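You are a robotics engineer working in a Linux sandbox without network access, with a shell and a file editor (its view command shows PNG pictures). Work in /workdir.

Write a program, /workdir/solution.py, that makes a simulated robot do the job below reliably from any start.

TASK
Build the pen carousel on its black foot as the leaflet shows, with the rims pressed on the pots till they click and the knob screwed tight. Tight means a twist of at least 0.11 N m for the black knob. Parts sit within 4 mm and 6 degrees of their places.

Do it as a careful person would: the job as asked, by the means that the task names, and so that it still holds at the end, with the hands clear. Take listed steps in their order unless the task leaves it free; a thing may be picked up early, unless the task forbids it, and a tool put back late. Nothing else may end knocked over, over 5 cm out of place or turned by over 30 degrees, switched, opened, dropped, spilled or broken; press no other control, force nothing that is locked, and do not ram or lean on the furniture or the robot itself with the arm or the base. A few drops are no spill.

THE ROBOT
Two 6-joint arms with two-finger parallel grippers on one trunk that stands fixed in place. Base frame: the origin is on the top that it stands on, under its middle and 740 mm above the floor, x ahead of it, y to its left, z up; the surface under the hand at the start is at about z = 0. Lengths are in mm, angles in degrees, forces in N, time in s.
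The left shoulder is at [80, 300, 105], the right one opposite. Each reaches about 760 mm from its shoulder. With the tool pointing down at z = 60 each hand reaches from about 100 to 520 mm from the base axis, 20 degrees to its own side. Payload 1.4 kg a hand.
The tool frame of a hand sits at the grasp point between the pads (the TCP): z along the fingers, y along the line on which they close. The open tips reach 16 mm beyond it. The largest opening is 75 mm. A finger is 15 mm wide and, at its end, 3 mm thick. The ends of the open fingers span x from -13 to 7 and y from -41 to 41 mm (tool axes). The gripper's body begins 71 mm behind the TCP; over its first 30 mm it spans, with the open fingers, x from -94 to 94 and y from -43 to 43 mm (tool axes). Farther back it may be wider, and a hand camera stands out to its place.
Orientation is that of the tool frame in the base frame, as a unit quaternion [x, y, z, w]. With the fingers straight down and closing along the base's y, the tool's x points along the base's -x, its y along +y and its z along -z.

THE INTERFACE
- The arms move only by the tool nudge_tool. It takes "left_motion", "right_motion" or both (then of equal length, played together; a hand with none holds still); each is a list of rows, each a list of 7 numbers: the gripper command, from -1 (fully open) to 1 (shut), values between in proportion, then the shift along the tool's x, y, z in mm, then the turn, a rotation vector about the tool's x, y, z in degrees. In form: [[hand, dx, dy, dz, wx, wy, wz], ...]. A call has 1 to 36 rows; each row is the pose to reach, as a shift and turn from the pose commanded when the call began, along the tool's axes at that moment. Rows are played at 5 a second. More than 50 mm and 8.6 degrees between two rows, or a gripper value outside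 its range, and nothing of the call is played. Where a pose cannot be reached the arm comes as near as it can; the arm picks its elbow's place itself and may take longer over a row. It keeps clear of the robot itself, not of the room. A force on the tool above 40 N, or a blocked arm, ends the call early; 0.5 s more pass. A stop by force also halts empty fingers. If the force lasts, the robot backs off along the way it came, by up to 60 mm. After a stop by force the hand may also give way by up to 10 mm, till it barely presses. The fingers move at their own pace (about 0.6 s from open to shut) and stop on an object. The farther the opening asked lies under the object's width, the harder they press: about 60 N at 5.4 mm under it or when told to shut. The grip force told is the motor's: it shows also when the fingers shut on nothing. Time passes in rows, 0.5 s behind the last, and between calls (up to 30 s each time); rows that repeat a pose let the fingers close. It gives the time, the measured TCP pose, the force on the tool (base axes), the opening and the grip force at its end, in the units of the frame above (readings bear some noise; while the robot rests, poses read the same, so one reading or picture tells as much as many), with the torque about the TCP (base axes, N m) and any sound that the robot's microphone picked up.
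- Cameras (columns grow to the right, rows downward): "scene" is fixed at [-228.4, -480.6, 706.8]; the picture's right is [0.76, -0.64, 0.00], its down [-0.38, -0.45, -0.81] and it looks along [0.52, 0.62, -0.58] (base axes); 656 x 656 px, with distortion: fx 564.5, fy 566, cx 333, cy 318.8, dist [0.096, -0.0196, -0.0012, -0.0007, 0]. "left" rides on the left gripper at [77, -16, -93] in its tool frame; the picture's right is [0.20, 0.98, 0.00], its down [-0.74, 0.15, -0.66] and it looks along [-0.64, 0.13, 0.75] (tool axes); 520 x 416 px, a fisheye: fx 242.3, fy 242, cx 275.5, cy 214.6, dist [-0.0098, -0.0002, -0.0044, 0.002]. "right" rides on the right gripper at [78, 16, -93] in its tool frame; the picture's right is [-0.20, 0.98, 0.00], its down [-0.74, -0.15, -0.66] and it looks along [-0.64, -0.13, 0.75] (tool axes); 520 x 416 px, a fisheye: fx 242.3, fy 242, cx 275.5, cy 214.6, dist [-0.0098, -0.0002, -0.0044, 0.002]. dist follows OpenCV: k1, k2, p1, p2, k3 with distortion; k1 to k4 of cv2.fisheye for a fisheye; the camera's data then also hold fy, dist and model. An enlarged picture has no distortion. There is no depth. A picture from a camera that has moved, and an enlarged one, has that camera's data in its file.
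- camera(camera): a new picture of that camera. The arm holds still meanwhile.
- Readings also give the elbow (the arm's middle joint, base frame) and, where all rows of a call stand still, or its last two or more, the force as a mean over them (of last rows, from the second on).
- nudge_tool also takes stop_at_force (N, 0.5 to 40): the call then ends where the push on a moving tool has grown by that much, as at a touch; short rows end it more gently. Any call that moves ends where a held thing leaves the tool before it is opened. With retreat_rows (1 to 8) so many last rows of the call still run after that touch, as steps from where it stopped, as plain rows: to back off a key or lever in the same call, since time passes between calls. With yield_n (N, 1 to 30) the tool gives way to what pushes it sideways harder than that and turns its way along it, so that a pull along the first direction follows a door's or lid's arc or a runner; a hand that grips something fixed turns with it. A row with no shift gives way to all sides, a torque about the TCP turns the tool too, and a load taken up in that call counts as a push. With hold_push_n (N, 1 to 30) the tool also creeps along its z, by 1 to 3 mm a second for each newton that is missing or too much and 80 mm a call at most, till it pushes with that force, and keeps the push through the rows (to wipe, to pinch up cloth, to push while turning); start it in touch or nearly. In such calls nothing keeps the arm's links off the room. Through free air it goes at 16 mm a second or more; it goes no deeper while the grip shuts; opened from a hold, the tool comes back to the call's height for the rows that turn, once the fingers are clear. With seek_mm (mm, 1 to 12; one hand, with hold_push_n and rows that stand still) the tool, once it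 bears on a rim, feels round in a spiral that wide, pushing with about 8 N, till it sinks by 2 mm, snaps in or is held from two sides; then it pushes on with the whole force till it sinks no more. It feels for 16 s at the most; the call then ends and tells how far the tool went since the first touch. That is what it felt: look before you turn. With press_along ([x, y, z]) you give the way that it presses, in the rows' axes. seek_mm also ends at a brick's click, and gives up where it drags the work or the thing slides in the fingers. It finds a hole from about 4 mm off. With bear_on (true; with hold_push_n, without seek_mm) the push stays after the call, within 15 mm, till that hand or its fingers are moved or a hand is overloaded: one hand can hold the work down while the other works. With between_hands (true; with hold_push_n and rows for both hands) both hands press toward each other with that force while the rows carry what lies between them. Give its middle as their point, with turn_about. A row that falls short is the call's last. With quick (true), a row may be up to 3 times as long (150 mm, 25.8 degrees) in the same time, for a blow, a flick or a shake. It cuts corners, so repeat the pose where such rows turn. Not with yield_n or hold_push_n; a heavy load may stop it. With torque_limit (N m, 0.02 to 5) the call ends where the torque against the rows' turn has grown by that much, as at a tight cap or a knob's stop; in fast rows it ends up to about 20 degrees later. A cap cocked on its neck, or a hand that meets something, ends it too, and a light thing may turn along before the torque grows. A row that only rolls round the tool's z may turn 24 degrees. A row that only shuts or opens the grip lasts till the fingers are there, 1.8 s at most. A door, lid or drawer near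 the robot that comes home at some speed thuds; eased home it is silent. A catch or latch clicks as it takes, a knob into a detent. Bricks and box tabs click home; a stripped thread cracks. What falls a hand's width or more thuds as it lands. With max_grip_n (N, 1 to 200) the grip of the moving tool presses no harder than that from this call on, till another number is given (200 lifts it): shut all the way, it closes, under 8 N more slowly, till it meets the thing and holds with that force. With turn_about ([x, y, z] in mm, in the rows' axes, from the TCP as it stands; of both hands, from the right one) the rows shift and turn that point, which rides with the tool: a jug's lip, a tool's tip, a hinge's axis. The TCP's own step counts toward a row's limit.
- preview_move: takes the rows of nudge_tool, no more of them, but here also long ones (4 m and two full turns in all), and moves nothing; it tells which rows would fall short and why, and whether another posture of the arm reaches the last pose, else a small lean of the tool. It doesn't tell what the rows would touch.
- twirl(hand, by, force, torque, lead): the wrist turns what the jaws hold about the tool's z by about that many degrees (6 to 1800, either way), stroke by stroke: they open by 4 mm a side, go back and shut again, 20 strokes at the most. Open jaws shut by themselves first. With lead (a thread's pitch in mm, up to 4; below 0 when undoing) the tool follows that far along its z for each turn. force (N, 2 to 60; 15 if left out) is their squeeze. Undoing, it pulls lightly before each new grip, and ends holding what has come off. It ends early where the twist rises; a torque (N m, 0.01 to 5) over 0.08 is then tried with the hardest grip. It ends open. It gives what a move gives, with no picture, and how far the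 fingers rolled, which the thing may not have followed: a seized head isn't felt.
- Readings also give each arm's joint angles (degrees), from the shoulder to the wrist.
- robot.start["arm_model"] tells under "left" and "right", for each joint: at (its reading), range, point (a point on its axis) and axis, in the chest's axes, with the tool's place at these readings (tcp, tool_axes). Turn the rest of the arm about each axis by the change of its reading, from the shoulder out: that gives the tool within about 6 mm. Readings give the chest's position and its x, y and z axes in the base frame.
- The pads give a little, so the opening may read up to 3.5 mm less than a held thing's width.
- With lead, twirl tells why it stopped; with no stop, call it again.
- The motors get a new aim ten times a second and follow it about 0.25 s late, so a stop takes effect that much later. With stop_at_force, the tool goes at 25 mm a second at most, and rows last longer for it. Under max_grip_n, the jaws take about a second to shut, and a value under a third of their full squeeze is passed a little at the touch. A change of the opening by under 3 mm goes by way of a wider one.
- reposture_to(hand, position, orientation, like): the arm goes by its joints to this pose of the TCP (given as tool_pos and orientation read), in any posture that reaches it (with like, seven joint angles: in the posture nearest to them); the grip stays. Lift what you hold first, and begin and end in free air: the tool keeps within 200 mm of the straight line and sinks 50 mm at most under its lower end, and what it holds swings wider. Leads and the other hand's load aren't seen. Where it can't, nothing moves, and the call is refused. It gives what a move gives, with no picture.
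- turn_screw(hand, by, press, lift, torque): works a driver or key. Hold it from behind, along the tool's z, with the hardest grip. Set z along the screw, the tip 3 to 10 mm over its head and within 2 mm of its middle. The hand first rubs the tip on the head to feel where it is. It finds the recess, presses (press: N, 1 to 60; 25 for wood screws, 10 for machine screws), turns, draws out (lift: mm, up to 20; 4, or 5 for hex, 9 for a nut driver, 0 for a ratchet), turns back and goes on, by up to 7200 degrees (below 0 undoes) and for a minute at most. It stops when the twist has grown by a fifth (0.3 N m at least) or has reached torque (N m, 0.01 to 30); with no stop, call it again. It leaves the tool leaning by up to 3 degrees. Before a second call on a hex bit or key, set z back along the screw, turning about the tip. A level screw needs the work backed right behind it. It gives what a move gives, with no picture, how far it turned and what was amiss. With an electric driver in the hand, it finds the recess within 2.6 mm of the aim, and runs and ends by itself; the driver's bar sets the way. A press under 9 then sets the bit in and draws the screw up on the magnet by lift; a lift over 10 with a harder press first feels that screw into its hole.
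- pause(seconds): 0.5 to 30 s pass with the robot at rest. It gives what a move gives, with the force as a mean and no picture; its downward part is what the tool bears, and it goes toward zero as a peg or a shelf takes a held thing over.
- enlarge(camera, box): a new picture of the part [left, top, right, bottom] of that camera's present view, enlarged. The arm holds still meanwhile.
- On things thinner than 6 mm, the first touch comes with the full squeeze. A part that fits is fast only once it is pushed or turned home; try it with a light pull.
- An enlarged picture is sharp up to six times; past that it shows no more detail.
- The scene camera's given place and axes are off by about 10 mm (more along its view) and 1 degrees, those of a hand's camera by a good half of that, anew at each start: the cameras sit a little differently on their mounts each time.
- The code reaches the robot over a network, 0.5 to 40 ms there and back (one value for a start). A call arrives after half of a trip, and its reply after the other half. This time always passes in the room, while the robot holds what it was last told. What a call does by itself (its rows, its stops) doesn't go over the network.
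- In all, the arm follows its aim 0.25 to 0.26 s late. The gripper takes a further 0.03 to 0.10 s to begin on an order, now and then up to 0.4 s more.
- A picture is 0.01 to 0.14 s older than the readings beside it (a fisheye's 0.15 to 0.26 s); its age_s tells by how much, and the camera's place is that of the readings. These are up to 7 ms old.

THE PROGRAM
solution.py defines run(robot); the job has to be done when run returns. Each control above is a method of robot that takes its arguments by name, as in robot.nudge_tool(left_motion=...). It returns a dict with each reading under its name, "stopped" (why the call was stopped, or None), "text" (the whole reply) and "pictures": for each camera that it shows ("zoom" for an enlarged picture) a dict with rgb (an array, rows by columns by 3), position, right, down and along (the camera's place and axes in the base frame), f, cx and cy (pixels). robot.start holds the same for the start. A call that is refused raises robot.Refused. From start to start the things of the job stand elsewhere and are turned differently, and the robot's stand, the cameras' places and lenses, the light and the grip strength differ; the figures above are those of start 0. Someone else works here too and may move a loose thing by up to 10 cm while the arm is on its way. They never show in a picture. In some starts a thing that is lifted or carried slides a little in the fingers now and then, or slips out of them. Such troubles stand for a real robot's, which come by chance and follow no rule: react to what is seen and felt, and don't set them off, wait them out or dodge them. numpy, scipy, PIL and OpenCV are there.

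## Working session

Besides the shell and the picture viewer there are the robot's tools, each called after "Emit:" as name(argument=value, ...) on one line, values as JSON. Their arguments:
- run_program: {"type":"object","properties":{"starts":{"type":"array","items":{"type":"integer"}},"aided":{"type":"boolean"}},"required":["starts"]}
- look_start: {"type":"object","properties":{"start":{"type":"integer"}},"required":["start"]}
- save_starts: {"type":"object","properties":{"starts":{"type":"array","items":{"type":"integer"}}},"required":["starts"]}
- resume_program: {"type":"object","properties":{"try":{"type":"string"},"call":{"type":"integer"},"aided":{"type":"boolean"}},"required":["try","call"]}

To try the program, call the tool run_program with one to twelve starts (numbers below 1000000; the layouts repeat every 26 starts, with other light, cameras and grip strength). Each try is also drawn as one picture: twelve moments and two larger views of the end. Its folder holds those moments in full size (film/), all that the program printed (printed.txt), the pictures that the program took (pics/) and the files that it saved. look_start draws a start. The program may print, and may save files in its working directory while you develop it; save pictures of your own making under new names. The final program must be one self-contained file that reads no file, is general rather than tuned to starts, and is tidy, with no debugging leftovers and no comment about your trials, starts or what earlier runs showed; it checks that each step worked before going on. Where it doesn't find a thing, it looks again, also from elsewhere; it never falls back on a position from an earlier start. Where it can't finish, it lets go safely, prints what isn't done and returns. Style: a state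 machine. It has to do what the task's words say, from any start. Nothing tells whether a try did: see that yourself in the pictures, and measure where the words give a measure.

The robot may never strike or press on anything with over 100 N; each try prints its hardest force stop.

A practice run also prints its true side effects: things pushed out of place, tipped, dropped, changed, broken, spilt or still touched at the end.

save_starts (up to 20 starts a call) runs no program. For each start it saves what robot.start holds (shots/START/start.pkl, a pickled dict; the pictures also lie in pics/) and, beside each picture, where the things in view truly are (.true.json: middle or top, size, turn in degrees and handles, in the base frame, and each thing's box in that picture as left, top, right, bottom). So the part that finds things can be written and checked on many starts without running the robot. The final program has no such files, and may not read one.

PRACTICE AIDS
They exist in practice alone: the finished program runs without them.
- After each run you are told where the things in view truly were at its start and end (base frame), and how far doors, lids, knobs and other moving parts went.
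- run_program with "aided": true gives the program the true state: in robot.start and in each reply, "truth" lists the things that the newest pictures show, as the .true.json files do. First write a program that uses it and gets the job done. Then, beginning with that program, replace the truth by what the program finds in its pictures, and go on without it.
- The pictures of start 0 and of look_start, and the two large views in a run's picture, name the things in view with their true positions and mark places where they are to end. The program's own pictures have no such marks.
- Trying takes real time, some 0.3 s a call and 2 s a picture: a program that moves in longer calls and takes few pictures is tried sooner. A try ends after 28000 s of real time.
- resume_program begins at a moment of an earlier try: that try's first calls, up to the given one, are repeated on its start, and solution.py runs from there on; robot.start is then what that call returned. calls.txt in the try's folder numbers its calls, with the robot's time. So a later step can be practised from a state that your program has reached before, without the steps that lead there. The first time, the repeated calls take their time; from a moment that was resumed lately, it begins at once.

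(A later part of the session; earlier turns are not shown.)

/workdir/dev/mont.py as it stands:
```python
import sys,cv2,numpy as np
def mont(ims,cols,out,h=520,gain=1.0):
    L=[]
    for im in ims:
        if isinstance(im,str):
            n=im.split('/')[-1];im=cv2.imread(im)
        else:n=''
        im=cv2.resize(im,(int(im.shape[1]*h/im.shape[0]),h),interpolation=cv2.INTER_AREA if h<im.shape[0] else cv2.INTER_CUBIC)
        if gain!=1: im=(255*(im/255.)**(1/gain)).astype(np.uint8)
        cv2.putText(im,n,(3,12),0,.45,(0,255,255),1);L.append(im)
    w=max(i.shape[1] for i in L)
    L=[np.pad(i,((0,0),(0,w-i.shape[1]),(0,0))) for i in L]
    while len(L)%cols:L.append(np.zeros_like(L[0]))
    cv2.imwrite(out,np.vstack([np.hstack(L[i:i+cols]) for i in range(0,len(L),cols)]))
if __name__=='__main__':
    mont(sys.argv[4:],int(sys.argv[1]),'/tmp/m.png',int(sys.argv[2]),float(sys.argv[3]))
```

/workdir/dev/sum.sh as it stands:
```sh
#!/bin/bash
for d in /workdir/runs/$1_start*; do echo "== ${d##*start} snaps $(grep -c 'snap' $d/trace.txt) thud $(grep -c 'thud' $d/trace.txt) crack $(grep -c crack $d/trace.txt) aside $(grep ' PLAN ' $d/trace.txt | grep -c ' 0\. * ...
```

Emit:
run_program(starts=[114,115,116,117,118,119,120,121,122,123])

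```text
start 114: the program ran to its end; ended at 1117 s after 664 calls; force stops 0; side effects: none; picture: runs/045_start114/film.png
truly, at the start (base frame, mm): blue bearing ring middle [324.0, 382.0, 6.0], turned -121.0 degrees; wooden turntable middle [631.0, 446.0, 19.0], turned -138.0 degrees; long silver sleeve middle [683.0, 326.0, 31.0], turned 9.0 degrees; red clip dish middle [559.0, 185.0, 8.0], turned -138.0 degrees; brass collar middle [737.0, 363.0, 13.0], turned 130.0 degrees; small pen pot middle [394.0, 428.0, 43.0], turned 67.0 degrees; small pen pot middle [334.0, 261.0, 43.0], turned 46.0 degrees; small pen pot middle [400.0, 198.0, 43.0], turned 132.0 degrees; black knob middle [499.0, 80.0, 13.0], turned 127.0 degrees; black pot rim middle [216.0, 334.0, 6.0], turned 123.0 degrees; black pot rim middle [416.0, 60.0, 6.0], turned 47.0 degrees; black pot rim middle [481.0, 155.0, 6.0], turned -143.0 degrees; carousel foot middle [509.0, 297.0, 84.0], turned -135.0 degrees; leaflet middle [343.0, -336.0, 133.0], turned -135.0 degrees; grey felt pad middle [296.0, 83.0, 7.0], turned -135.0 degrees; grey felt pad middle [352.0, 27.0, 7.0], turned -135.0 degrees
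truly, at the end (base frame, mm): wooden turntable middle [509.0, 297.0, 47.0], turned -141.0 degrees; long silver sleeve middle [509.0, 297.0, 97.0], turned 50.0 degrees; red clip dish middle [509.0, 297.0, 136.0], turned -138.0 degrees; brass collar middle [509.0, 297.0, 145.0], turned 109.0 degrees; small pen pot middle [453.0, 287.0, 77.0], turned 35.0 degrees; small pen pot middle [545.0, 255.0, 77.0], turned 105.0 degrees; small pen pot middle [529.0, 349.0, 77.0], turned 99.0 degrees; black knob middle [509.0, 297.0, 172.0], turned 156.0 degrees; black pot rim middle [545.0, 255.0, 117.0], turned 62.0 degrees; black pot rim middle [453.0, 287.0, 117.0], turned 76.0 degrees; black pot rim middle [529.0, 349.0, 117.0], turned -128.0 degrees; leaflet middle [343.0, -336.0, 133.0], turned -135.0 degrees; white sole plate middle [322.0, -95.0, 9.0], turned -135.0 degrees; yellow foam core middle [265.0, -39.0, 7.0], turned -135.0 degrees; eraser shell middle [209.0, 18.0, 10.0], turned -135.0 degrees; round magnet middle [205.0, 120.0, 6.0], turned 45.0 degrees
real 2146 cpu 173 calls 664 t 1115.2

start 115: the program ran to its end; ended at 981 s after 589 calls; force stops 0; side effects: none; picture: runs/045_start115/film.png
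truly, at the start (base frame, mm): blue bearing ring middle [177.0, 418.0, 6.0], turned -155.0 degrees; wooden turntable middle [331.0, 401.0, 19.0], turned -95.0 degrees; long silver sleeve middle [485.0, 374.0, 31.0], turned -126.0 degrees; red clip dish middle [419.0, 256.0, 8.0], turned -73.0 degrees; small pen pot middle [449.0, 142.0, 43.0], turned -168.0 degrees; small pen pot middle [345.0, 93.0, 43.0], turned -84.0 degrees; small pen pot middle [218.0, 97.0, 43.0], turned 62.0 degrees; black knob middle [256.0, -25.0, 13.0], turned 99.0 degrees; black pot rim middle [117.0, 77.0, 6.0], turned -24.0 degrees; black pot rim middle [345.0, 0.0, 6.0], turned 70.0 degrees; black pot rim middle [438.0, 1.0, 6.0], turned -76.0 degrees; carousel foot middle [300.0, 220.0, 84.0], turned -90.0 degrees; yellow foam core middle [365.0, -190.0, 7.0], turned -90.0 degrees; white sole plate middle [445.0, -190.0, 9.0], turned -90.0 degrees; eraser shell middle [285.0, -190.0, 10.0], turned -90.0 degrees; leaflet middle [615.0, 226.0, 133.0], turned -90.0 degrees
truly, at the end (base frame, mm): wooden turntable middle [300.0, 220.0, 47.0], turned -97.0 degrees; long silver sleeve middle [300.0, 220.0, 97.0], turned 174.0 degrees; red clip dish middle [300.0, 220.0, 136.0], turned -58.0 degrees; brass collar middle [300.0, 220.0, 145.0], turned 2.0 degrees; small pen pot middle [354.0, 213.0, 77.0], turned 176.0 degrees; small pen pot middle [278.0, 271.0, 77.0], turned -102.0 degrees; small pen pot middle [265.0, 176.0, 77.0], turned 45.0 degrees; black knob middle [300.0, 220.0, 172.0], turned 128.0 degrees; black pot rim middle [265.0, 176.0, 117.0], turned -26.0 degrees; black pot rim middle [278.0, 271.0, 117.0], turned 68.0 degrees; black pot rim middle [354.0, 213.0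, 117.0], turned -76.0 degrees; round magnet middle [210.0, -230.0, 6.0], turned 90.0 degrees; round magnet middle [210.0, -175.0, 6.0], turned 90.0 degrees; eraser shell middle [285.0, -190.0, 10.0], turned -90.0 degrees; round magnet middle [210.0, -120.0, 6.0], turned 90.0 degrees; carousel foot middle [300.0, 220.0, 84.0], turned -90.0 degrees
real 1935 cpu 152 calls 589 t 979.6

start 116: the program ran to its end; ended at 1042 s after 628 calls; force stops 0; side effects: none; picture: runs/045_start116/film.png
truly, at the start (base frame, mm): blue bearing ring middle [448.0, 383.0, 6.0], turned -81.0 degrees; wooden turntable middle [663.0, 427.0, 19.0], turned -173.0 degrees; long silver sleeve middle [415.0, 455.0, 31.0], turned 101.0 degrees; red clip dish middle [614.0, 207.0, 8.0], turned 23.0 degrees; brass collar middle [534.0, 90.0, 13.0], turned 140.0 degrees; small pen pot middle [373.0, 514.0, 43.0], turned -131.0 degrees; small pen pot middle [373.0, 145.0, 43.0], turned -65.0 degrees; small pen pot middle [532.0, 169.0, 43.0], turned 33.0 degrees; black knob middle [245.0, 150.0, 13.0], turned -150.0 degrees; black pot rim middle [337.0, 362.0, 6.0], turned 42.0 degrees; black pot rim middle [264.0, 281.0, 6.0], turned 148.0 degrees; black pot rim middle [434.0, 51.0, 6.0], turned -30.0 degrees; leaflet middle [343.0, -336.0, 133.0], turned -135.0 degrees; carousel foot middle [509.0, 297.0, 84.0], turned -135.0 degrees; white sole plate middle [322.0, -95.0, 9.0], turned -135.0 degrees; grey felt pad middle [296.0, 83.0, 7.0], turned -135.0 degrees
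truly, at the end (base frame, mm): wooden turntable middle [508.0, 297.0, 47.0], turned -175.0 degrees; long silver sleeve middle [507.0, 297.0, 97.0], turned 66.0 degrees; red clip dish middle [508.0, 297.0, 136.0], turned 6.0 degrees; brass collar middle [508.0, 297.0, 145.0], turned 168.0 degrees; small pen pot middle [553.0, 328.0, 77.0], turned -102.0 degrees; small pen pot middle [458.0, 320.0, 77.0], turned -52.0 degrees; small pen pot middle [513.0, 242.0, 77.0], turned 90.0 degrees; black knob middle [508.0, 297.0, 172.0], turned -93.0 degrees; black pot rim middle [458.0, 320.0, 117.0], turned 39.0 degrees; black pot rim middle [513.0, 242.0, 117.0], turned 85.0 degrees; black pot rim middle [553.0, 328.0, 117.0], turned 13.0 degrees; leaflet middle [343.0, -336.0, 133.0], turned -135.0 degrees; white sole plate middle [322.0, -95.0, 9.0], turned -135.0 degrees; yellow foam core middle [265.0, -39.0, 7.0], turned -135.0 degrees; eraser shell middle [209.0, 18.0, 10.0], turned -135.0 degrees; round magnet middle [205.0, 120.0, 6.0], turned 45.0 degrees
real 2176 cpu 173 calls 628 t 1040.6

start 117: the program ran to its end; ended at 1094 s after 625 calls; force stops 0; side effects: none; picture: runs/045_start117/film.png
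truly, at the start (base frame, mm): blue bearing ring middle [83.0, 150.0, 6.0], turned 167.0 degrees; wooden turntable middle [299.0, 291.0, 19.0], turned -94.0 degrees; long silver sleeve middle [144.0, 206.0, 31.0], turned -84.0 degrees; red clip dish middle [445.0, 205.0, 8.0], turned 13.0 degrees; brass collar middle [190.0, 133.0, 13.0], turned -122.0 degrees; small pen pot middle [159.0, 51.0, 43.0], turned -102.0 degrees; small pen pot middle [374.0, 6.0, 43.0], turned 83.0 degrees; small pen pot middle [454.0, 43.0, 43.0], turned 76.0 degrees; black knob middle [461.0, -193.0, 13.0], turned -150.0 degrees; black pot rim middle [197.0, -156.0, 6.0], turned -110.0 degrees; black pot rim middle [421.0, -92.0, 6.0], turned -113.0 degrees; black pot rim middle [315.0, -83.0, 6.0], turned 103.0 degrees; yellow foam core middle [365.0, -290.0, 7.0], turned -90.0 degrees; white sole plate middle [445.0, -290.0, 9.0], turned -90.0 degrees; grey felt pad middle [380.0, -182.0, 7.0], turned -90.0 degrees; eraser shell middle [285.0, -290.0, 10.0], turned -90.0 degrees
truly, at the end (base frame, mm): wooden turntable middle [300.0, 120.0, 47.0], turned -99.0 degrees; long silver sleeve middle [300.0, 120.0, 97.0], turned -84.0 degrees; red clip dish middle [300.0, 120.0, 136.0], turned 58.0 degrees; brass collar middle [300.0, 120.0, 145.0], turned -61.0 degrees; small pen pot middle [266.0, 76.0, 77.0], turned -118.0 degrees; small pen pot middle [281.0, 172.0, 77.0], turned 66.0 degrees; small pen pot middle [355.0, 111.0, 77.0], turned 136.0 degrees; black knob middle [300.0, 120.0, 172.0], turned -76.0 degrees; black pot rim middle [355.0, 111.0, 117.0], turned 175.0 degrees; black pot rim middle [266.0, 76.0, 117.0], turned -84.0 degrees; black pot rim middle [281.0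, 172.0, 117.0], turned 120.0 degrees; round magnet middle [210.0, -220.0, 6.0], turned 90.0 degrees; round magnet middle [210.0, -275.0, 6.0], turned 90.0 degrees; round magnet middle [210.0, -330.0, 6.0], turned 90.0 degrees; eraser shell middle [285.0, -290.0, 10.0], turned -90.0 degrees; grey felt pad middle [300.0, -182.0, 7.0], turned -90.0 degrees
real 2159 cpu 157 calls 625 t 1093.0

start 118: the program ran to its end; ended at 1078 s after 631 calls; force stops 0; side effects: none; picture: runs/045_start118/film.png
truly, at the start (base frame, mm): blue bearing ring middle [429.0, 72.0, 6.0], turned 1.0 degrees; wooden turntable middle [325.0, 314.0, 19.0], turned -89.0 degrees; long silver sleeve middle [186.0, 147.0, 31.0], turned -50.0 degrees; red clip dish middle [476.0, 148.0, 8.0], turned 3.0 degrees; brass collar middle [397.0, 153.0, 13.0], turned 86.0 degrees; small pen pot middle [112.0, 124.0, 43.0], turned -100.0 degrees; small pen pot middle [284.0, -29.0, 43.0], turned -98.0 degrees; small pen pot middle [438.0, -9.0, 43.0], turned 76.0 degrees; black knob middle [182.0, -4.0, 13.0], turned -44.0 degrees; black pot rim middle [184.0, -95.0, 6.0], turned 104.0 degrees; black pot rim middle [320.0, -108.0, 6.0], turned 95.0 degrees; black pot rim middle [453.0, -131.0, 6.0], turned 80.0 degrees; yellow foam core middle [365.0, -290.0, 7.0], turned -90.0 degrees; white sole plate middle [445.0, -290.0, 9.0], turned -90.0 degrees; grey felt pad middle [380.0, -182.0, 7.0], turned -90.0 degrees; eraser shell middle [285.0, -290.0, 10.0], turned -90.0 degrees
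truly, at the end (base frame, mm): wooden turntable middle [300.0, 120.0, 47.0], turned -87.0 degrees; long silver sleeve middle [300.0, 120.0, 97.0], turned -50.0 degrees; red clip dish middle [300.0, 120.0, 136.0], turned 32.0 degrees; brass collar middle [300.0, 120.0, 145.0], turned 86.0 degrees; small pen pot middle [274.0, 70.0, 77.0], turned -138.0 degrees; small pen pot middle [270.0, 167.0, 77.0], turned -69.0 degrees; small pen pot middle [356.0, 122.0, 77.0], turned 121.0 degrees; black knob middle [300.0, 120.0, 172.0], turned -15.0 degrees; black pot rim middle [274.0, 70.0, 117.0], turned 88.0 degrees; black pot rim middle [270.0, 167.0, 117.0], turned 107.0 degrees; black pot rim middle [356.0, 122.0, 117.0], turned 125.0 degrees; round magnet middle [210.0, -220.0, 6.0], turned 90.0 degrees; round magnet middle [210.0, -275.0, 6.0], turned 90.0 degrees; eraser shell middle [285.0, -290.0, 10.0], turned -90.0 degrees; round magnet middle [210.0, -330.0, 6.0], turned 90.0 degrees; grey felt pad middle [300.0, -182.0, 7.0], turned -90.0 degrees
real 2128 cpu 172 calls 631 t 1077.1

start 119: the program ran to its end; ended at 1139 s after 678 calls; force stops 0; side effects: none; picture: runs/045_start119/film.png
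truly, at the start (base frame, mm): blue bearing ring middle [411.0, 173.0, 6.0], turned 76.0 degrees; wooden turntable middle [285.0, 409.0, 19.0], turned -90.0 degrees; long silver sleeve middle [420.0, 87.0, 31.0], turned 166.0 degrees; red clip dish middle [398.0, 267.0, 8.0], turned 52.0 degrees; brass collar middle [147.0, 384.0, 13.0], turned 79.0 degrees; small pen pot middle [125.0, 176.0, 43.0], turned -124.0 degrees; small pen pot middle [243.0, 118.0, 43.0], turned 178.0 degrees; small pen pot middle [122.0, -20.0, 43.0], turned 172.0 degrees; black knob middle [152.0, 330.0, 13.0], turned -118.0 degrees; black pot rim middle [40.0, 107.0, 6.0], turned 89.0 degrees; black pot rim middle [140.0, 66.0, 6.0], turned 61.0 degrees; black pot rim middle [443.0, -33.0, 6.0], turned -176.0 degrees; white sole plate middle [395.0, -190.0, 9.0], turned -90.0 degrees; yellow foam core middle [315.0, -190.0, 7.0], turned -90.0 degrees; leaflet middle [569.0, 240.0, 133.0], turned -90.0 degrees; leaflet middle [581.0, -345.0, 133.0], turned -90.0 degrees
truly, at the end (base frame, mm): wooden turntable middle [250.0, 221.0, 47.0], turned -112.0 degrees; long silver sleeve middle [250.0, 220.0, 97.0], turned -131.0 degrees; red clip dish middle [250.0, 221.0, 136.0], turned 126.0 degrees; brass collar middle [250.0, 221.0, 145.0], turned 62.0 degrees; small pen pot middle [241.0, 276.0, 77.0], turned -157.0 degrees; small pen pot middle [206.0, 187.0, 77.0], turned -138.0 degrees; small pen pot middle [300.0, 200.0, 77.0], turned -129.0 degrees; black knob middle [250.0, 220.0, 172.0], turned 77.0 degrees; black pot rim middle [206.0, 187.0, 117.0], turned -122.0 degrees; black pot rim middle [241.0, 276.0, 117.0], turned 105.0 degrees; black pot rim middle [300.0, 200.0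, 117.0], turned -177.0 degrees; eraser shell middle [235.0, -190.0, 10.0], turned -90.0 degrees; round magnet middle [160.0, -230.0, 6.0], turned 90.0 degrees; round magnet middle [160.0, -175.0, 6.0], turned 90.0 degrees; carousel foot middle [250.0, 220.0, 84.0], turned -90.0 degrees; yellow foam core middle [315.0, -190.0, 7.0], turned -90.0 degrees
real 2197 cpu 201 calls 678 t 1137.7

start 120: the program ran to its end; ended at 957 s after 575 calls; force stops 0; side effects: none; picture: runs/045_start120/film.png
truly, at the start (base frame, mm): blue bearing ring middle [171.0, 225.0, 6.0], turned -120.0 degrees; wooden turntable middle [330.0, 304.0, 19.0], turned 178.0 degrees; long silver sleeve middle [449.0, 217.0, 31.0], turned -14.0 degrees; red clip dish middle [468.0, 63.0, 8.0], turned -175.0 degrees; brass collar middle [439.0, 166.0, 13.0], turned 93.0 degrees; small pen pot middle [237.0, 15.0, 43.0], turned 100.0 degrees; small pen pot middle [316.0, 11.0, 43.0], turned 87.0 degrees; small pen pot middle [146.0, 20.0, 43.0], turned -80.0 degrees; black knob middle [163.0, -95.0, 13.0], turned -13.0 degrees; black pot rim middle [251.0, -92.0, 6.0], turned 177.0 degrees; black pot rim middle [138.0, 143.0, 6.0], turned -160.0 degrees; black pot rim middle [435.0, -83.0, 6.0], turned -14.0 degrees; yellow foam core middle [365.0, -290.0, 7.0], turned -90.0 degrees; white sole plate middle [445.0, -290.0, 9.0], turned -90.0 degrees; grey felt pad middle [380.0, -182.0, 7.0], turned -90.0 degrees; eraser shell middle [285.0, -290.0, 10.0], turned -90.0 degrees
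truly, at the end (base frame, mm): wooden turntable middle [300.0, 120.0, 47.0], turned 178.0 degrees; long silver sleeve middle [300.0, 120.0, 97.0], turned -29.0 degrees; red clip dish middle [300.0, 120.0, 136.0], turned 140.0 degrees; brass collar middle [300.0, 120.0, 145.0], turned 136.0 degrees; small pen pot middle [252.0, 150.0, 77.0], turned 131.0 degrees; small pen pot middle [298.0, 65.0, 77.0], turned 102.0 degrees; small pen pot middle [349.0, 146.0, 77.0], turned -8.0 degrees; black knob middle [300.0, 120.0, 172.0], turned 31.0 degrees; black pot rim middle [298.0, 65.0, 117.0], turned 177.0 degrees; black pot rim middle [252.0, 150.0, 117.0], turned 155.0 degrees; black pot rim middle [349.0, 146.0, 117.0], turned 15.0 degrees; round magnet middle [210.0, -220.0, 6.0], turned 90.0 degrees; round magnet middle [210.0, -275.0, 6.0], turned 90.0 degrees; eraser shell middle [285.0, -290.0, 10.0], turned -90.0 degrees; round magnet middle [210.0, -330.0, 6.0], turned 90.0 degrees; grey felt pad middle [300.0, -182.0, 7.0], turned -90.0 degrees
real 1954 cpu 148 calls 575 t 955.9

start 121: the program ran to its end; ended at 1133 s after 656 calls; force stops 0; side effects: none; picture: runs/045_start121/film.png
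truly, at the start (base frame, mm): blue bearing ring middle [430.0, 74.0, 6.0], turned 105.0 degrees; wooden turntable middle [301.0, 315.0, 19.0], turned -89.0 degrees; long silver sleeve middle [198.0, 137.0, 31.0], turned -45.0 degrees; red clip dish middle [443.0, 216.0, 8.0], turned 18.0 degrees; brass collar middle [145.0, 148.0, 13.0], turned 171.0 degrees; small pen pot middle [473.0, -183.0, 43.0], turned 118.0 degrees; small pen pot middle [405.0, 138.0, 43.0], turned -95.0 degrees; small pen pot middle [254.0, -22.0, 43.0], turned 76.0 degrees; black knob middle [402.0, -1.0, 13.0], turned 43.0 degrees; black pot rim middle [200.0, -142.0, 6.0], turned -42.0 degrees; black pot rim middle [356.0, -73.0, 6.0], turned 105.0 degrees; black pot rim middle [464.0, -89.0, 6.0], turned -24.0 degrees; yellow foam core middle [365.0, -290.0, 7.0], turned -90.0 degrees; white sole plate middle [445.0, -290.0, 9.0], turned -90.0 degrees; grey felt pad middle [380.0, -182.0, 7.0], turned -90.0 degrees; eraser shell middle [285.0, -290.0, 10.0], turned -90.0 degrees
truly, at the end (base frame, mm): wooden turntable middle [300.0, 120.0, 47.0], turned -84.0 degrees; long silver sleeve middle [300.0, 120.0, 97.0], turned 16.0 degrees; red clip dish middle [300.0, 120.0, 136.0], turned 62.0 degrees; brass collar middle [300.0, 120.0, 145.0], turned 156.0 degrees; small pen pot middle [354.0, 126.0, 77.0], turned 57.0 degrees; small pen pot middle [277.0, 70.0, 77.0], turned -112.0 degrees; small pen pot middle [266.0, 165.0, 77.0], turned 113.0 degrees; black knob middle [300.0, 120.0, 172.0], turned 12.0 degrees; black pot rim middle [354.0, 126.0, 117.0], turned 93.0 degrees; black pot rim middle [266.0, 165.0, 117.0], turned 119.0 degrees; black pot rim middle [277.0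, 70.0, 117.0], turned 34.0 degrees; round magnet middle [210.0, -220.0, 6.0], turned 90.0 degrees; round magnet middle [210.0, -275.0, 6.0], turned 90.0 degrees; eraser shell middle [285.0, -290.0, 10.0], turned -90.0 degrees; round magnet middle [210.0, -330.0, 6.0], turned 90.0 degrees; grey felt pad middle [300.0, -182.0, 7.0], turned -90.0 degrees
real 2252 cpu 186 calls 656 t 1132.3

start 122: the program ran to its end; ended at 437 s after 285 calls; force stops 0; side effects: none; picture: runs/045_start122/film.png
truly, at the start (base frame, mm): blue bearing ring middle [187.0, 231.0, 6.0], turned 45.0 degrees; wooden turntable middle [323.0, 289.0, 19.0], turned -94.0 degrees; long silver sleeve middle [410.0, 131.0, 31.0], turned 109.0 degrees; red clip dish middle [469.0, 233.0, 8.0], turned 179.0 degrees; brass collar middle [452.0, 291.0, 13.0], turned -14.0 degrees; small pen pot middle [183.0, 108.0, 43.0], turned -123.0 degrees; small pen pot middle [346.0, -45.0, 43.0], turned 149.0 degrees; small pen pot middle [456.0, 15.0, 43.0], turned 167.0 degrees; black knob middle [108.0, 137.0, 13.0], turned 72.0 degrees; black pot rim middle [224.0, -98.0, 6.0], turned -93.0 degrees; black pot rim middle [175.0, 3.0, 6.0], turned -162.0 degrees; black pot rim middle [447.0, -103.0, 6.0], turned -164.0 degrees; yellow foam core middle [365.0, -290.0, 7.0], turned -90.0 degrees; white sole plate middle [445.0, -290.0, 9.0], turned -90.0 degrees; grey felt pad middle [380.0, -182.0, 7.0], turned -90.0 degrees; eraser shell middle [285.0, -290.0, 10.0], turned -90.0 degrees
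truly, at the end (base frame, mm): wooden turntable middle [300.0, 120.0, 47.0], turned -93.0 degrees; long silver sleeve middle [371.0, 271.0, 31.0], turned 159.0 degrees; red clip dish middle [469.0, 233.0, 8.0], turned 179.0 degrees; brass collar middle [452.0, 291.0, 13.0], turned -14.0 degrees; small pen pot middle [275.0, 169.0, 77.0], turned -64.0 degrees; small pen pot middle [380.0, 37.0, 25.0], turned 124.0 degrees; small pen pot middle [269.0, 74.0, 77.0], turned 151.0 degrees; black knob middle [108.0, 137.0, 13.0], turned 72.0 degrees; black pot rim middle [224.0, -98.0, 6.0], turned -93.0 degrees; black pot rim middle [175.0, 3.0, 6.0], turned -162.0 degrees; black pot rim middle [447.0, -103.0, 6.0], turned -164.0 degrees; round magnet middle [210.0, -220.0, 6.0], turned 90.0 degrees; round magnet middle [210.0, -275.0, 6.0], turned 90.0 degrees; eraser shell middle [285.0, -290.0, 10.0], turned -90.0 degrees; grey felt pad middle [300.0, -182.0, 7.0], turned -90.0 degrees; round magnet middle [210.0, -330.0, 6.0], turned 90.0 degrees
real 944 cpu 161 calls 285 t 436.1

start 123: the program ran to its end; ended at 969 s after 556 calls; force stops 0; side effects: none; picture: runs/045_start123/film.png
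truly, at the start (base frame, mm): blue bearing ring middle [461.0, 237.0, 6.0], turned -23.0 degrees; wooden turntable middle [286.0, 292.0, 19.0], turned -92.0 degrees; long silver sleeve middle [436.0, 186.0, 31.0], turned -164.0 degrees; red clip dish middle [369.0, -114.0, 8.0], turned -4.0 degrees; brass collar middle [430.0, 146.0, 13.0], turned 82.0 degrees; small pen pot middle [190.0, 65.0, 43.0], turned 86.0 degrees; small pen pot middle [132.0, 149.0, 43.0], turned 70.0 degrees; small pen pot middle [456.0, -8.0, 43.0], turned 9.0 degrees; black knob middle [116.0, 46.0, 13.0], turned -111.0 degrees; black pot rim middle [145.0, -78.0, 6.0], turned 150.0 degrees; black pot rim middle [428.0, 82.0, 6.0], turned -14.0 degrees; black pot rim middle [464.0, -110.0, 6.0], turned -113.0 degrees; yellow foam core middle [365.0, -290.0, 7.0], turned -90.0 degrees; white sole plate middle [445.0, -290.0, 9.0], turned -90.0 degrees; grey felt pad middle [380.0, -182.0, 7.0], turned -90.0 degrees; eraser shell middle [285.0, -290.0, 10.0], turned -90.0 degrees
truly, at the end (base frame, mm): wooden turntable middle [300.0, 120.0, 47.0], turned -95.0 degrees; long silver sleeve middle [300.0, 120.0, 97.0], turned -175.0 degrees; red clip dish middle [300.0, 120.0, 136.0], turned 25.0 degrees; brass collar middle [300.0, 120.0, 145.0], turned 127.0 degrees; small pen pot middle [276.0, 170.0, 77.0], turned 103.0 degrees; small pen pot middle [268.0, 75.0, 77.0], turned 57.0 degrees; small pen pot middle [355.0, 116.0, 77.0], turned 83.0 degrees; black knob middle [300.0, 120.0, 172.0], turned -66.0 degrees; black pot rim middle [268.0, 75.0, 117.0], turned 120.0 degrees; black pot rim middle [276.0, 170.0, 117.0], turned -75.0 degrees; black pot rim middle [355.0,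 116.0, 117.0], turned -98.0 degrees; round magnet middle [210.0, -220.0, 6.0], turned 90.0 degrees; round magnet middle [210.0, -275.0, 6.0], turned 90.0 degrees; eraser shell middle [285.0, -290.0, 10.0], turned -90.0 degrees; round magnet middle [210.0, -330.0, 6.0], turned 90.0 degrees; grey felt pad middle [300.0, -182.0, 7.0], turned -90.0 degrees
real 2023 cpu 155 calls 556 t 968.2
```

```bash
cd /workdir && dev/sum.sh 045; grep -v '^      \[' runs/045_start122/trace.txt | grep -B8 -A200 -m1 'Setback' | grep -v 'STATE\|settle\|flip' | cut -c1-170 | head -90
```

```text
== 114 snaps 3 thud 0 crack 0 aside 3  tw -1 6 2 -3 4 2 4 0 9 17 34 37 44 
== 115 snaps 3 thud 0 crack 0 aside 2  tw 8 9 6 5 6 9 10 10 8 11 24 40 47 
Setback: the collar is no longer where it was
== 116 snaps 3 thud 0 crack 0 aside 3  tw 2 8 7 6 8 3 2 10 13 13 40 40 42 
Setback: the pot is no longer where it was
== 117 snaps 3 thud 0 crack 0 aside 0  tw 17 11 9 11 6 9 9 8 15 30 30 22 20 25 23 32 37 44 
== 118 snaps 3 thud 0 crack 0 aside 1  tw 0 8 11 3 6 12 21 15 18 9 9 19 37 45 
== 119 snaps 3 thud 1 crack 0 aside 3  tw -4 -7 -1 2 4 8 8 7 22 32 37 43 
Setback: the turntable has slipped out of the fingers
Setback: the sleeve has slipped out of the fingers
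== 120 snaps 3 thud 0 crack 0 aside 1  tw -1 -2 -1 -4 -2 -3 3 3 -2 1 10 24 33 38 40 
== 121 snaps 3 thud 0 crack 0 aside 2  tw 17 10 7 16 9 15 15 11 19 28 41 46 
== 122 snaps 0 thud 0 crack 0 aside 3  tw 
Setback: the pot has slipped out of the fingers
Setback: no hand can bring the pot to its place
Setback: no hand can bring the pot to its place
Setback: no hand can bring the pot to its place
Setback: no hand can bring the pot to its place
Setback: no hand can bring the pot to its place
Setback: no hand can bring the pot to its place
Setback: no hand can bring the pot to its place
Setback: no hand can bring the pot to its place
Setback: no hand can bring the pot to its place
Setback: no hand can bring the pot to its place
Not done: the pot isn't fitted.
Not done: the rim isn't fitted.
Not done: the rim isn't fitted.
Not done: the rim isn't fitted.
Not done: the sleeve isn't fitted.
Not done: the dish isn't fitted.
Not done: the collar isn't fitted.
Not done: the knob isn't fitted.
== 123 snaps 3 thud 0 crack 0 aside 0  tw 6 9 11 8 10 9 12 18 15 14 13 30 43 30 
  #181 t=278 pad [-0.98  0.38 75.55]
  #184 t=283 travel right [ 61.41 420.74 134.4   -1.41  29.56   0.02] [15, 6]
   !! call 185 stopped in row 10 (right hand): the held thing left the tool; the commanded pose is now the measured one ['stopped in row 10 (right hand): the held thing l
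Setback: the pot has slipped out of the fingers
  #191 t=290 found pot [371.6   32.31  24.1 ] 85 63
  #196 t=290 PLAN pot [446.44   7.21] -> [261.62  70.19  32.9 ] right 35 255 240 0 None 0.1 0.5
  #196 t=290 travel right [ 38.43 493.74 125.    36.57  35.     0.  ] [29]
  #199 t=301 travel right [ 38.38 493.85 108.3   36.62  35.     0.  ] [2]
  #204 t=308 pad [-0.38 -0.63 76.24]
  #207 t=312 travel right [ 61.4  419.82 135.72  -1.4   34.72   0.22] [12, 25]
  #217 t=327 down 0 1 [ 0.93  0.58 -0.31] [ 0.6 -0.2  0.6]
  #219 t=327 off [-1.22 -1.07  0.29] 0.3262724711200635
  #222 t=331 PLAN sleeve [442.37 138.62] -> [368.13 265.79   0.  ] left 30 135 180 0 None 0.0 0.3
  #222 t=331 travel right [ 22.87 175.   245.     0.    35.    -0.  ] [33, 7]
  #224 t=341 travel left [-22.92 415.17 125.   -22.08  30.    -0.  ] [32]
  #227 t=344 travel left [-22.94 415.43  87.77 -22.06  30.    -0.  ] [5]
  #234 t=354 pad [-0.05  0.27 55.7 ]
  #237 t=359 travel left [ -6.44 307.36  70.11   6.44  32.52  -0.43] [20]
  #241 t=365 down 0 1.0 [-0.24  1.45 -0.61] [0.6 0.3 0.4]
  #244 t=368 dropped pot [371.95  30.11  24.38]
Setback: no hand can bring the pot to its place
  #245 t=368 found pot [372.89  29.8   22.43] 88 60
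  #248 t=368 dropped pot [371.74  30.35  25.81]
Setback: no hand can bring the pot to its place
  #249 t=368 found pot [370.38  32.14  27.88] 93 56
  #252 t=368 dropped pot [372.3   31.35  25.3 ]
Setback: no hand can bring the pot to its place
  #253 t=368 found pot [370.68  31.71  27.34] 93 60
  #256 t=368 dropped pot [372.8   31.96  25.54]
Setback: no hand can bring the pot to its place
  #257 t=368 found pot [370.91  31.41  25.21] 93 57
  #260 t=368 dropped pot [372.38  31.86  25.59]
Setback: no hand can bring the pot to its place
  #261 t=368 found pot [370.01  31.68  27.26] 93 60
  #264 t=368 dropped pot [372.08  31.81  25.58]
Setback: no hand can bring the pot to its place
  #265 t=368 found pot [368.    32.62  32.  ] 93 56
  #268 t=368 dropped pot [371.8   31.85  25.5 ]
Setback: no hand can bring the pot to its place
  #269 t=368 found pot [368.52  32.45  29.31] 93 57
  #272 t=368 dropped pot [371.53  31.58  25.55]
Setback: no hand can bring the pot to its place
  #273 t=368 found pot [368.62  32.07  29.15] 93 55
  #276 t=368 dropped pot [371.31  31.68  25.52]
Setback: no hand can bring the pot to its place
  #277 t=368 found pot [368.66  31.69  29.34] 93 58
  #280 t=368 dropped pot [371.14  31.69  25.48]
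Setback: no hand can bring the pot to its place
  #280 t=368 travel left [ -3.53 175.   245.     0.    35.    -0.  ] [22]
Not done: the pot isn't fitted.
Not done: the rim isn't fitted.
Not done: the rim isn't fitted.
Not done: the rim isn't fitted.
Not done: the sleeve isn't fitted.
Not done: the dish isn't fitted.
Not done: the collar isn't fitted.
Not done: the knob isn't fitted.
real 944 cpu 161 calls 285 t 436.1
```

View /workdir/runs/045_start122/film.png

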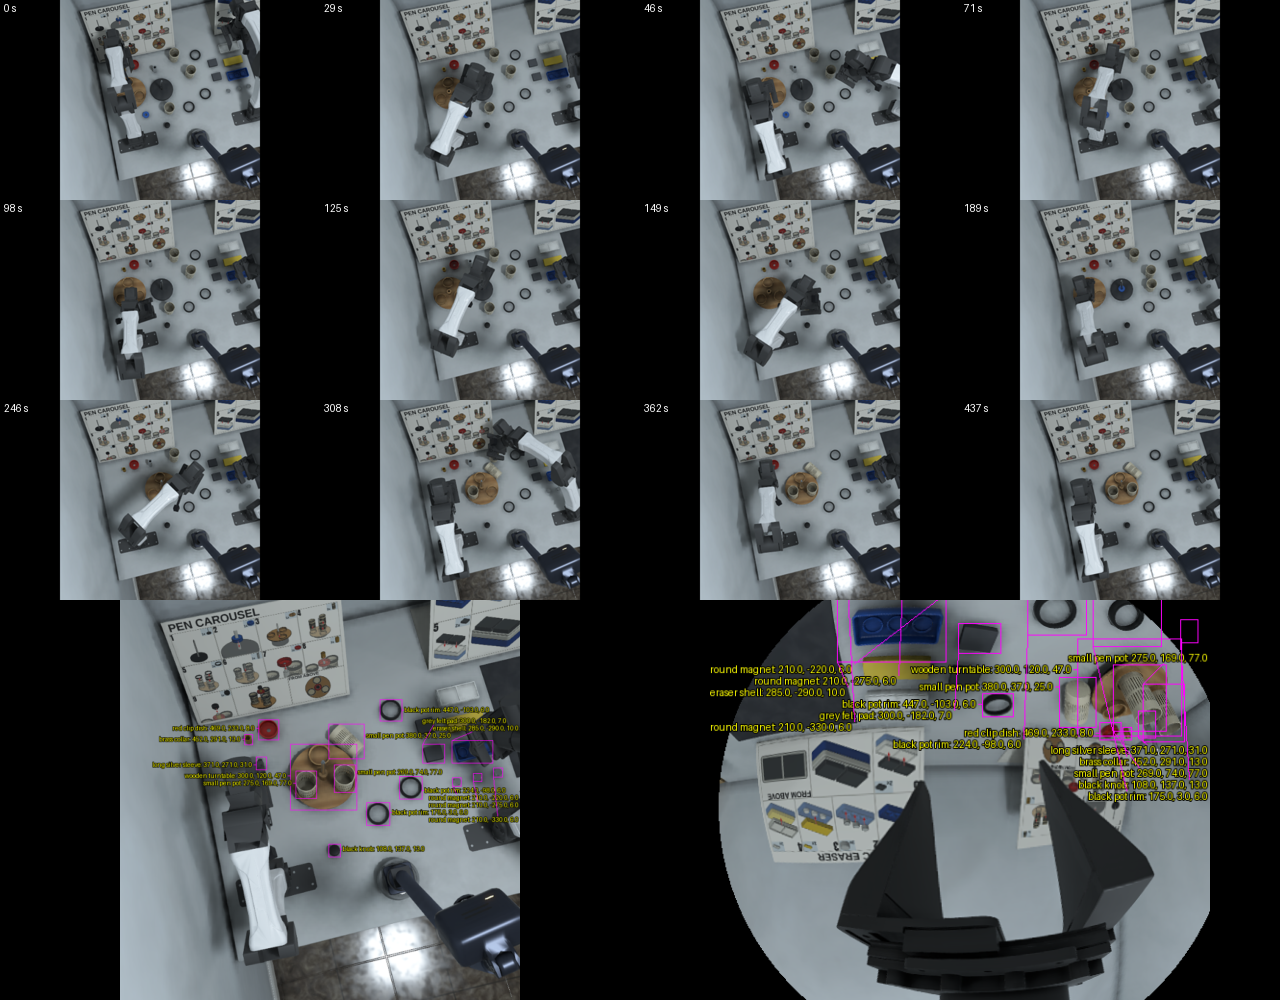

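```bash
cd /workdir && grep -E '\[(19[0-9]|24[4-8])\].* pot|flip' runs/045_start122/trace.txt | head -60 | cut -c1-140; cat dev/ov.py | head -30; cat dev/lib.py; python3 dev/ov.py 045_start122 3 380 191:pot 192:pot 193:pot 194:pot 195:pot 196:pot
```

```text
      [191] right+ pot seen 1.00 sup 0.67 col 0.92 sur 0.2 tw [ 1.4 -0.2  1.2 -0.2 -0.7 -0. ] 
  #192 t=290 flip pot right 1 89 80
  #192 t=290 flip pot right -1 91 35
  #193 t=290 flip pot left 1 89 82
  #193 t=290 flip pot left -1 91 56
  #194 t=290 flip pot scene 1 89 91
  #194 t=290 flip pot scene -1 91 None
      [195] right+ pot seen 1.00 sup 0.82 col 0.92 sur 3.3 tw [ 1.   1.2  1.   0.4 -0.2 -0. ] 
      [196] left+ pot seen 0.52 sup 0.78 col 0.97 sur 5.3 tw [ 0.1  0.9 -0.4  0.  -0.7  0.1] 
      [198] right pot seen 1.00 sup 0.84 col 1.59 sur 4.6 tw [ 1.4 -2.5 -0.8 -0.3  0.2 -0. ] 
      [198] right pot seen 1.00 sup 0.74 col 1.37 sur 4.7 tw [ 0.3 -0.6  0.2 -0.4 -0.3  0. ] 
      [198] right pot seen 0.72 sup 0.65 col 1.58 sur 4.1 tw [-0.5 -0.1  0.4 -0.4  0.   0. ] 
      [199] scene+ pot seen 0.91 sup 0.79 col 1.60 sur 14.0 tw [-0.7 -0.9 -0.1  0.6 -0.7 -0. ] 
      [199] scene+ pot seen 0.39 sup 0.86 col 1.00 sur 2.6 tw [ 0.3 -0.   0.1  0.1  0.2  0. ] 
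      [199] scene+ pot seen 0.91 sup 0.93 col 1.60 sur 0.8 tw [ 0.1 -0.  -0.  -0.2  0.  -0. ] 
      [245] scene+ pot seen 0.97 sup 0.79 col 1.00 sur 1.0 tw [ 2.   0.   0.1  0.  -2.4 -0. ] 
  #246 t=368 flip pot right 1 88 75
  #246 t=368 flip pot right -1 92 41
  #247 t=368 flip pot scene 1 88 85
  #247 t=368 flip pot scene -1 92 52
      [248] right+ pot seen 1.00 sup 0.72 col 0.81 sur 4.0 tw [ 0.7 -1.1  0.2  0.7 -0.1  0.1] 
  #250 t=368 flip pot right 1 93 41
  #250 t=368 flip pot right -1 87 74
  #251 t=368 flip pot scene 1 93 55
  #251 t=368 flip pot scene -1 87 82
  #254 t=368 flip pot right 1 93 41
  #254 t=368 flip pot right -1 87 74
  #255 t=368 flip pot scene 1 93 56
  #255 t=368 flip pot scene -1 87 83
  #258 t=368 flip pot right 1 93 43
  #258 t=368 flip pot right -1 87 75
  #259 t=368 flip pot scene 1 93 55
  #259 t=368 flip pot scene -1 87 82
  #262 t=368 flip pot right 1 93 45
  #262 t=368 flip pot right -1 87 75
  #263 t=368 flip pot scene 1 93 57
  #263 t=368 flip pot scene -1 87 82
  #266 t=368 flip pot right 1 93 43
  #266 t=368 flip pot right -1 87 74
  #267 t=368 flip pot scene 1 93 57
  #267 t=368 flip pot scene -1 87 82
  #270 t=368 flip pot right 1 93 40
  #270 t=368 flip pot right -1 87 75
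  #271 t=368 flip pot scene 1 93 49
  #271 t=368 flip pot scene -1 87 83
  #274 t=368 flip pot right 1 93 42
  #274 t=368 flip pot right -1 87 73
  #275 t=368 flip pot scene 1 93 56
  #275 t=368 flip pot scene -1 87 83
  #278 t=368 flip pot right 1 93 45
  #278 t=368 flip pot right -1 87 75
  #279 t=368 flip pot scene 1 93 55
  #279 t=368 flip pot scene -1 87 80
"""ov.py run cols height n[:kind]... overlays fitted outlines"""
import sys,glob,pickle,cv2,numpy as np
sys.path.insert(0,'/workdir/dev')
from mont import mont
run=sys.argv[1];D=pickle.load(open(f'/workdir/runs/{run}/log.pkl','rb'));ims=[]
for a in sys.argv[4:]:
    n,*kind=a.split(':');n=int(n)
    im=cv2.imdecode(D['pics'][n],1);im=(255*np.clip(im/np.percentile(im,97),0,1)**.6).astype(np.uint8);S=3;im=cv2.resize(im,None,fx=S,fy=S,interpolation=cv2.INTER_CUBIC);box=None
    for r in D['recs']:
        if r['n']==n and (not kind or r['kind'].startswith(kind[0])):
            for px,c in zip(r['px'],((255,128,0),(0,255,0) if r['found'] else (0,0,255))):
                if px is r['px'][0] and r['found']:continue
                for p in px:cv2.circle(im,tuple(np.round(((p+.5)*S-.5)*16).astype(int)),24,c,-1,cv2.LINE_AA,4)
            if kind and len(r['px'][-1]):box=r['px'][-1]*S
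    if box is not None:
        m=(box.min(0)+box.max(0))/2;h=np.ptp(box,axis=0).max()/2*1.15+15;x0,y0=np.maximum(m-h,0).astype(int);im=im[y0:int(m[1]+h),x0:int(m[0]+h)].copy()
    cv2.putText(im,a,(3,im.shape[0]//18),0,im.shape[0]/600,(0,255,255),max(1,im.shape[0]//400));ims.append(im)
mont(ims,int(sys.argv[2]),'/tmp/m.png',int(sys.argv[3]))
import glob,sys,json
sys.path.insert(0,'/workdir/dev')
for _f in sorted(glob.glob('/workdir/src/*.py'))+['/workdir/dev/trace.py']:exec(compile(open(_f).read(),_f,'exec'))
from mont import mont
class Fake:
    class Refused(Exception):pass
    def __init__(s,st):s.start=pickle.load(open(f'/workdir/shots/{st}/start.pkl','rb'))
def truth_of(st):
    T={}
    for f in glob.glob('/workdir/shots/*/pics/*.true.json'):
      if (int(f.split('/')[3])-st)%26==0:
        for t in json.load(open(f))['things']:T[(t['name'],tuple(t['centre']))]=t
    T=list(T.values())
    if not any(t['name']=='carousel foot' for t in T):T.append(dict(name='carousel foot',centre=[300,120,84],yaw=-90))
    return T
def true_world(st):
    w=World(Fake(st));T=truth_of(st)
    for t in T:
        n=TNAME.get(t['name'])
        if n:
            th=[x for x in w.things if x.kind.name==n and not x.known][0]
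            th.put(make_pose([*t['centre'][:2],0],rot_z(t['yaw'] if n=='turntable' else 0)),0.1);th.seen_closely,th.seen_from=True,[UP,-UP]
    w.draw_fence()
    for a in w.arms:a.joints=a.solve(stance_pose(a,HOME));a.command=a.joints.copy()
    return w
class Log:
    """a logged run as a robot that replays it"""
    class Refused(Exception):pass
    def __init__(s,run):
        s.run=run;s.D=pickle.load(open(f'/workdir/runs/{run}/log.pkl','rb'));s.L=s.D['log'];s.n=0
        s.start=dict(s.L[0][2]);s.start['pictures']={k:{**v,'rgb':cv2.imread(glob.glob(f'/workdir/runs/{run}/pics/000_{k}.*g')[0])[...,::-1]} for k,v in s.start['pictures'].items()}
    def reply(s,n):
        r=s.L[n][2]
        if isinstance(r,str):raise s.Refused(r)
        return {**r,'pictures':{k:{**v,'rgb':cv2.imdecode(s.D['pics'][n],1)[...,::-1]} for k,v in r['pictures'].items()}}
    def truth(s,n):return [x for x in s.L[n][2].get('truth',[]) if x['name'] in TNAME]
    def world(s,n):
        cks=sorted(int(f.split('ck')[-1][:-4]) for f in glob.glob(f'/workdir/runs/{s.run}/ck*.pkl'));ck=[c for c in cks if c<=n]
        w=load_world(s,f'/workdir/runs/{s.run}/ck{ck[-1]}.pkl')[0] if ck else World(s)
        s.pose(w,n);return w
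    def pose(s,w,n):
        while isinstance(s.L[n][2],str) or 'left_tool_pos' not in s.L[n][2]:n-=1
        for a in w.arms:a.read(s.L[n][2])
    def view(s,w,n):
        v=View(next(iter(s.reply(n)['pictures'].values())),[c for c in w.cameras if c.name==s.L[n][1]['camera']][0]);v.n=n;return v
```

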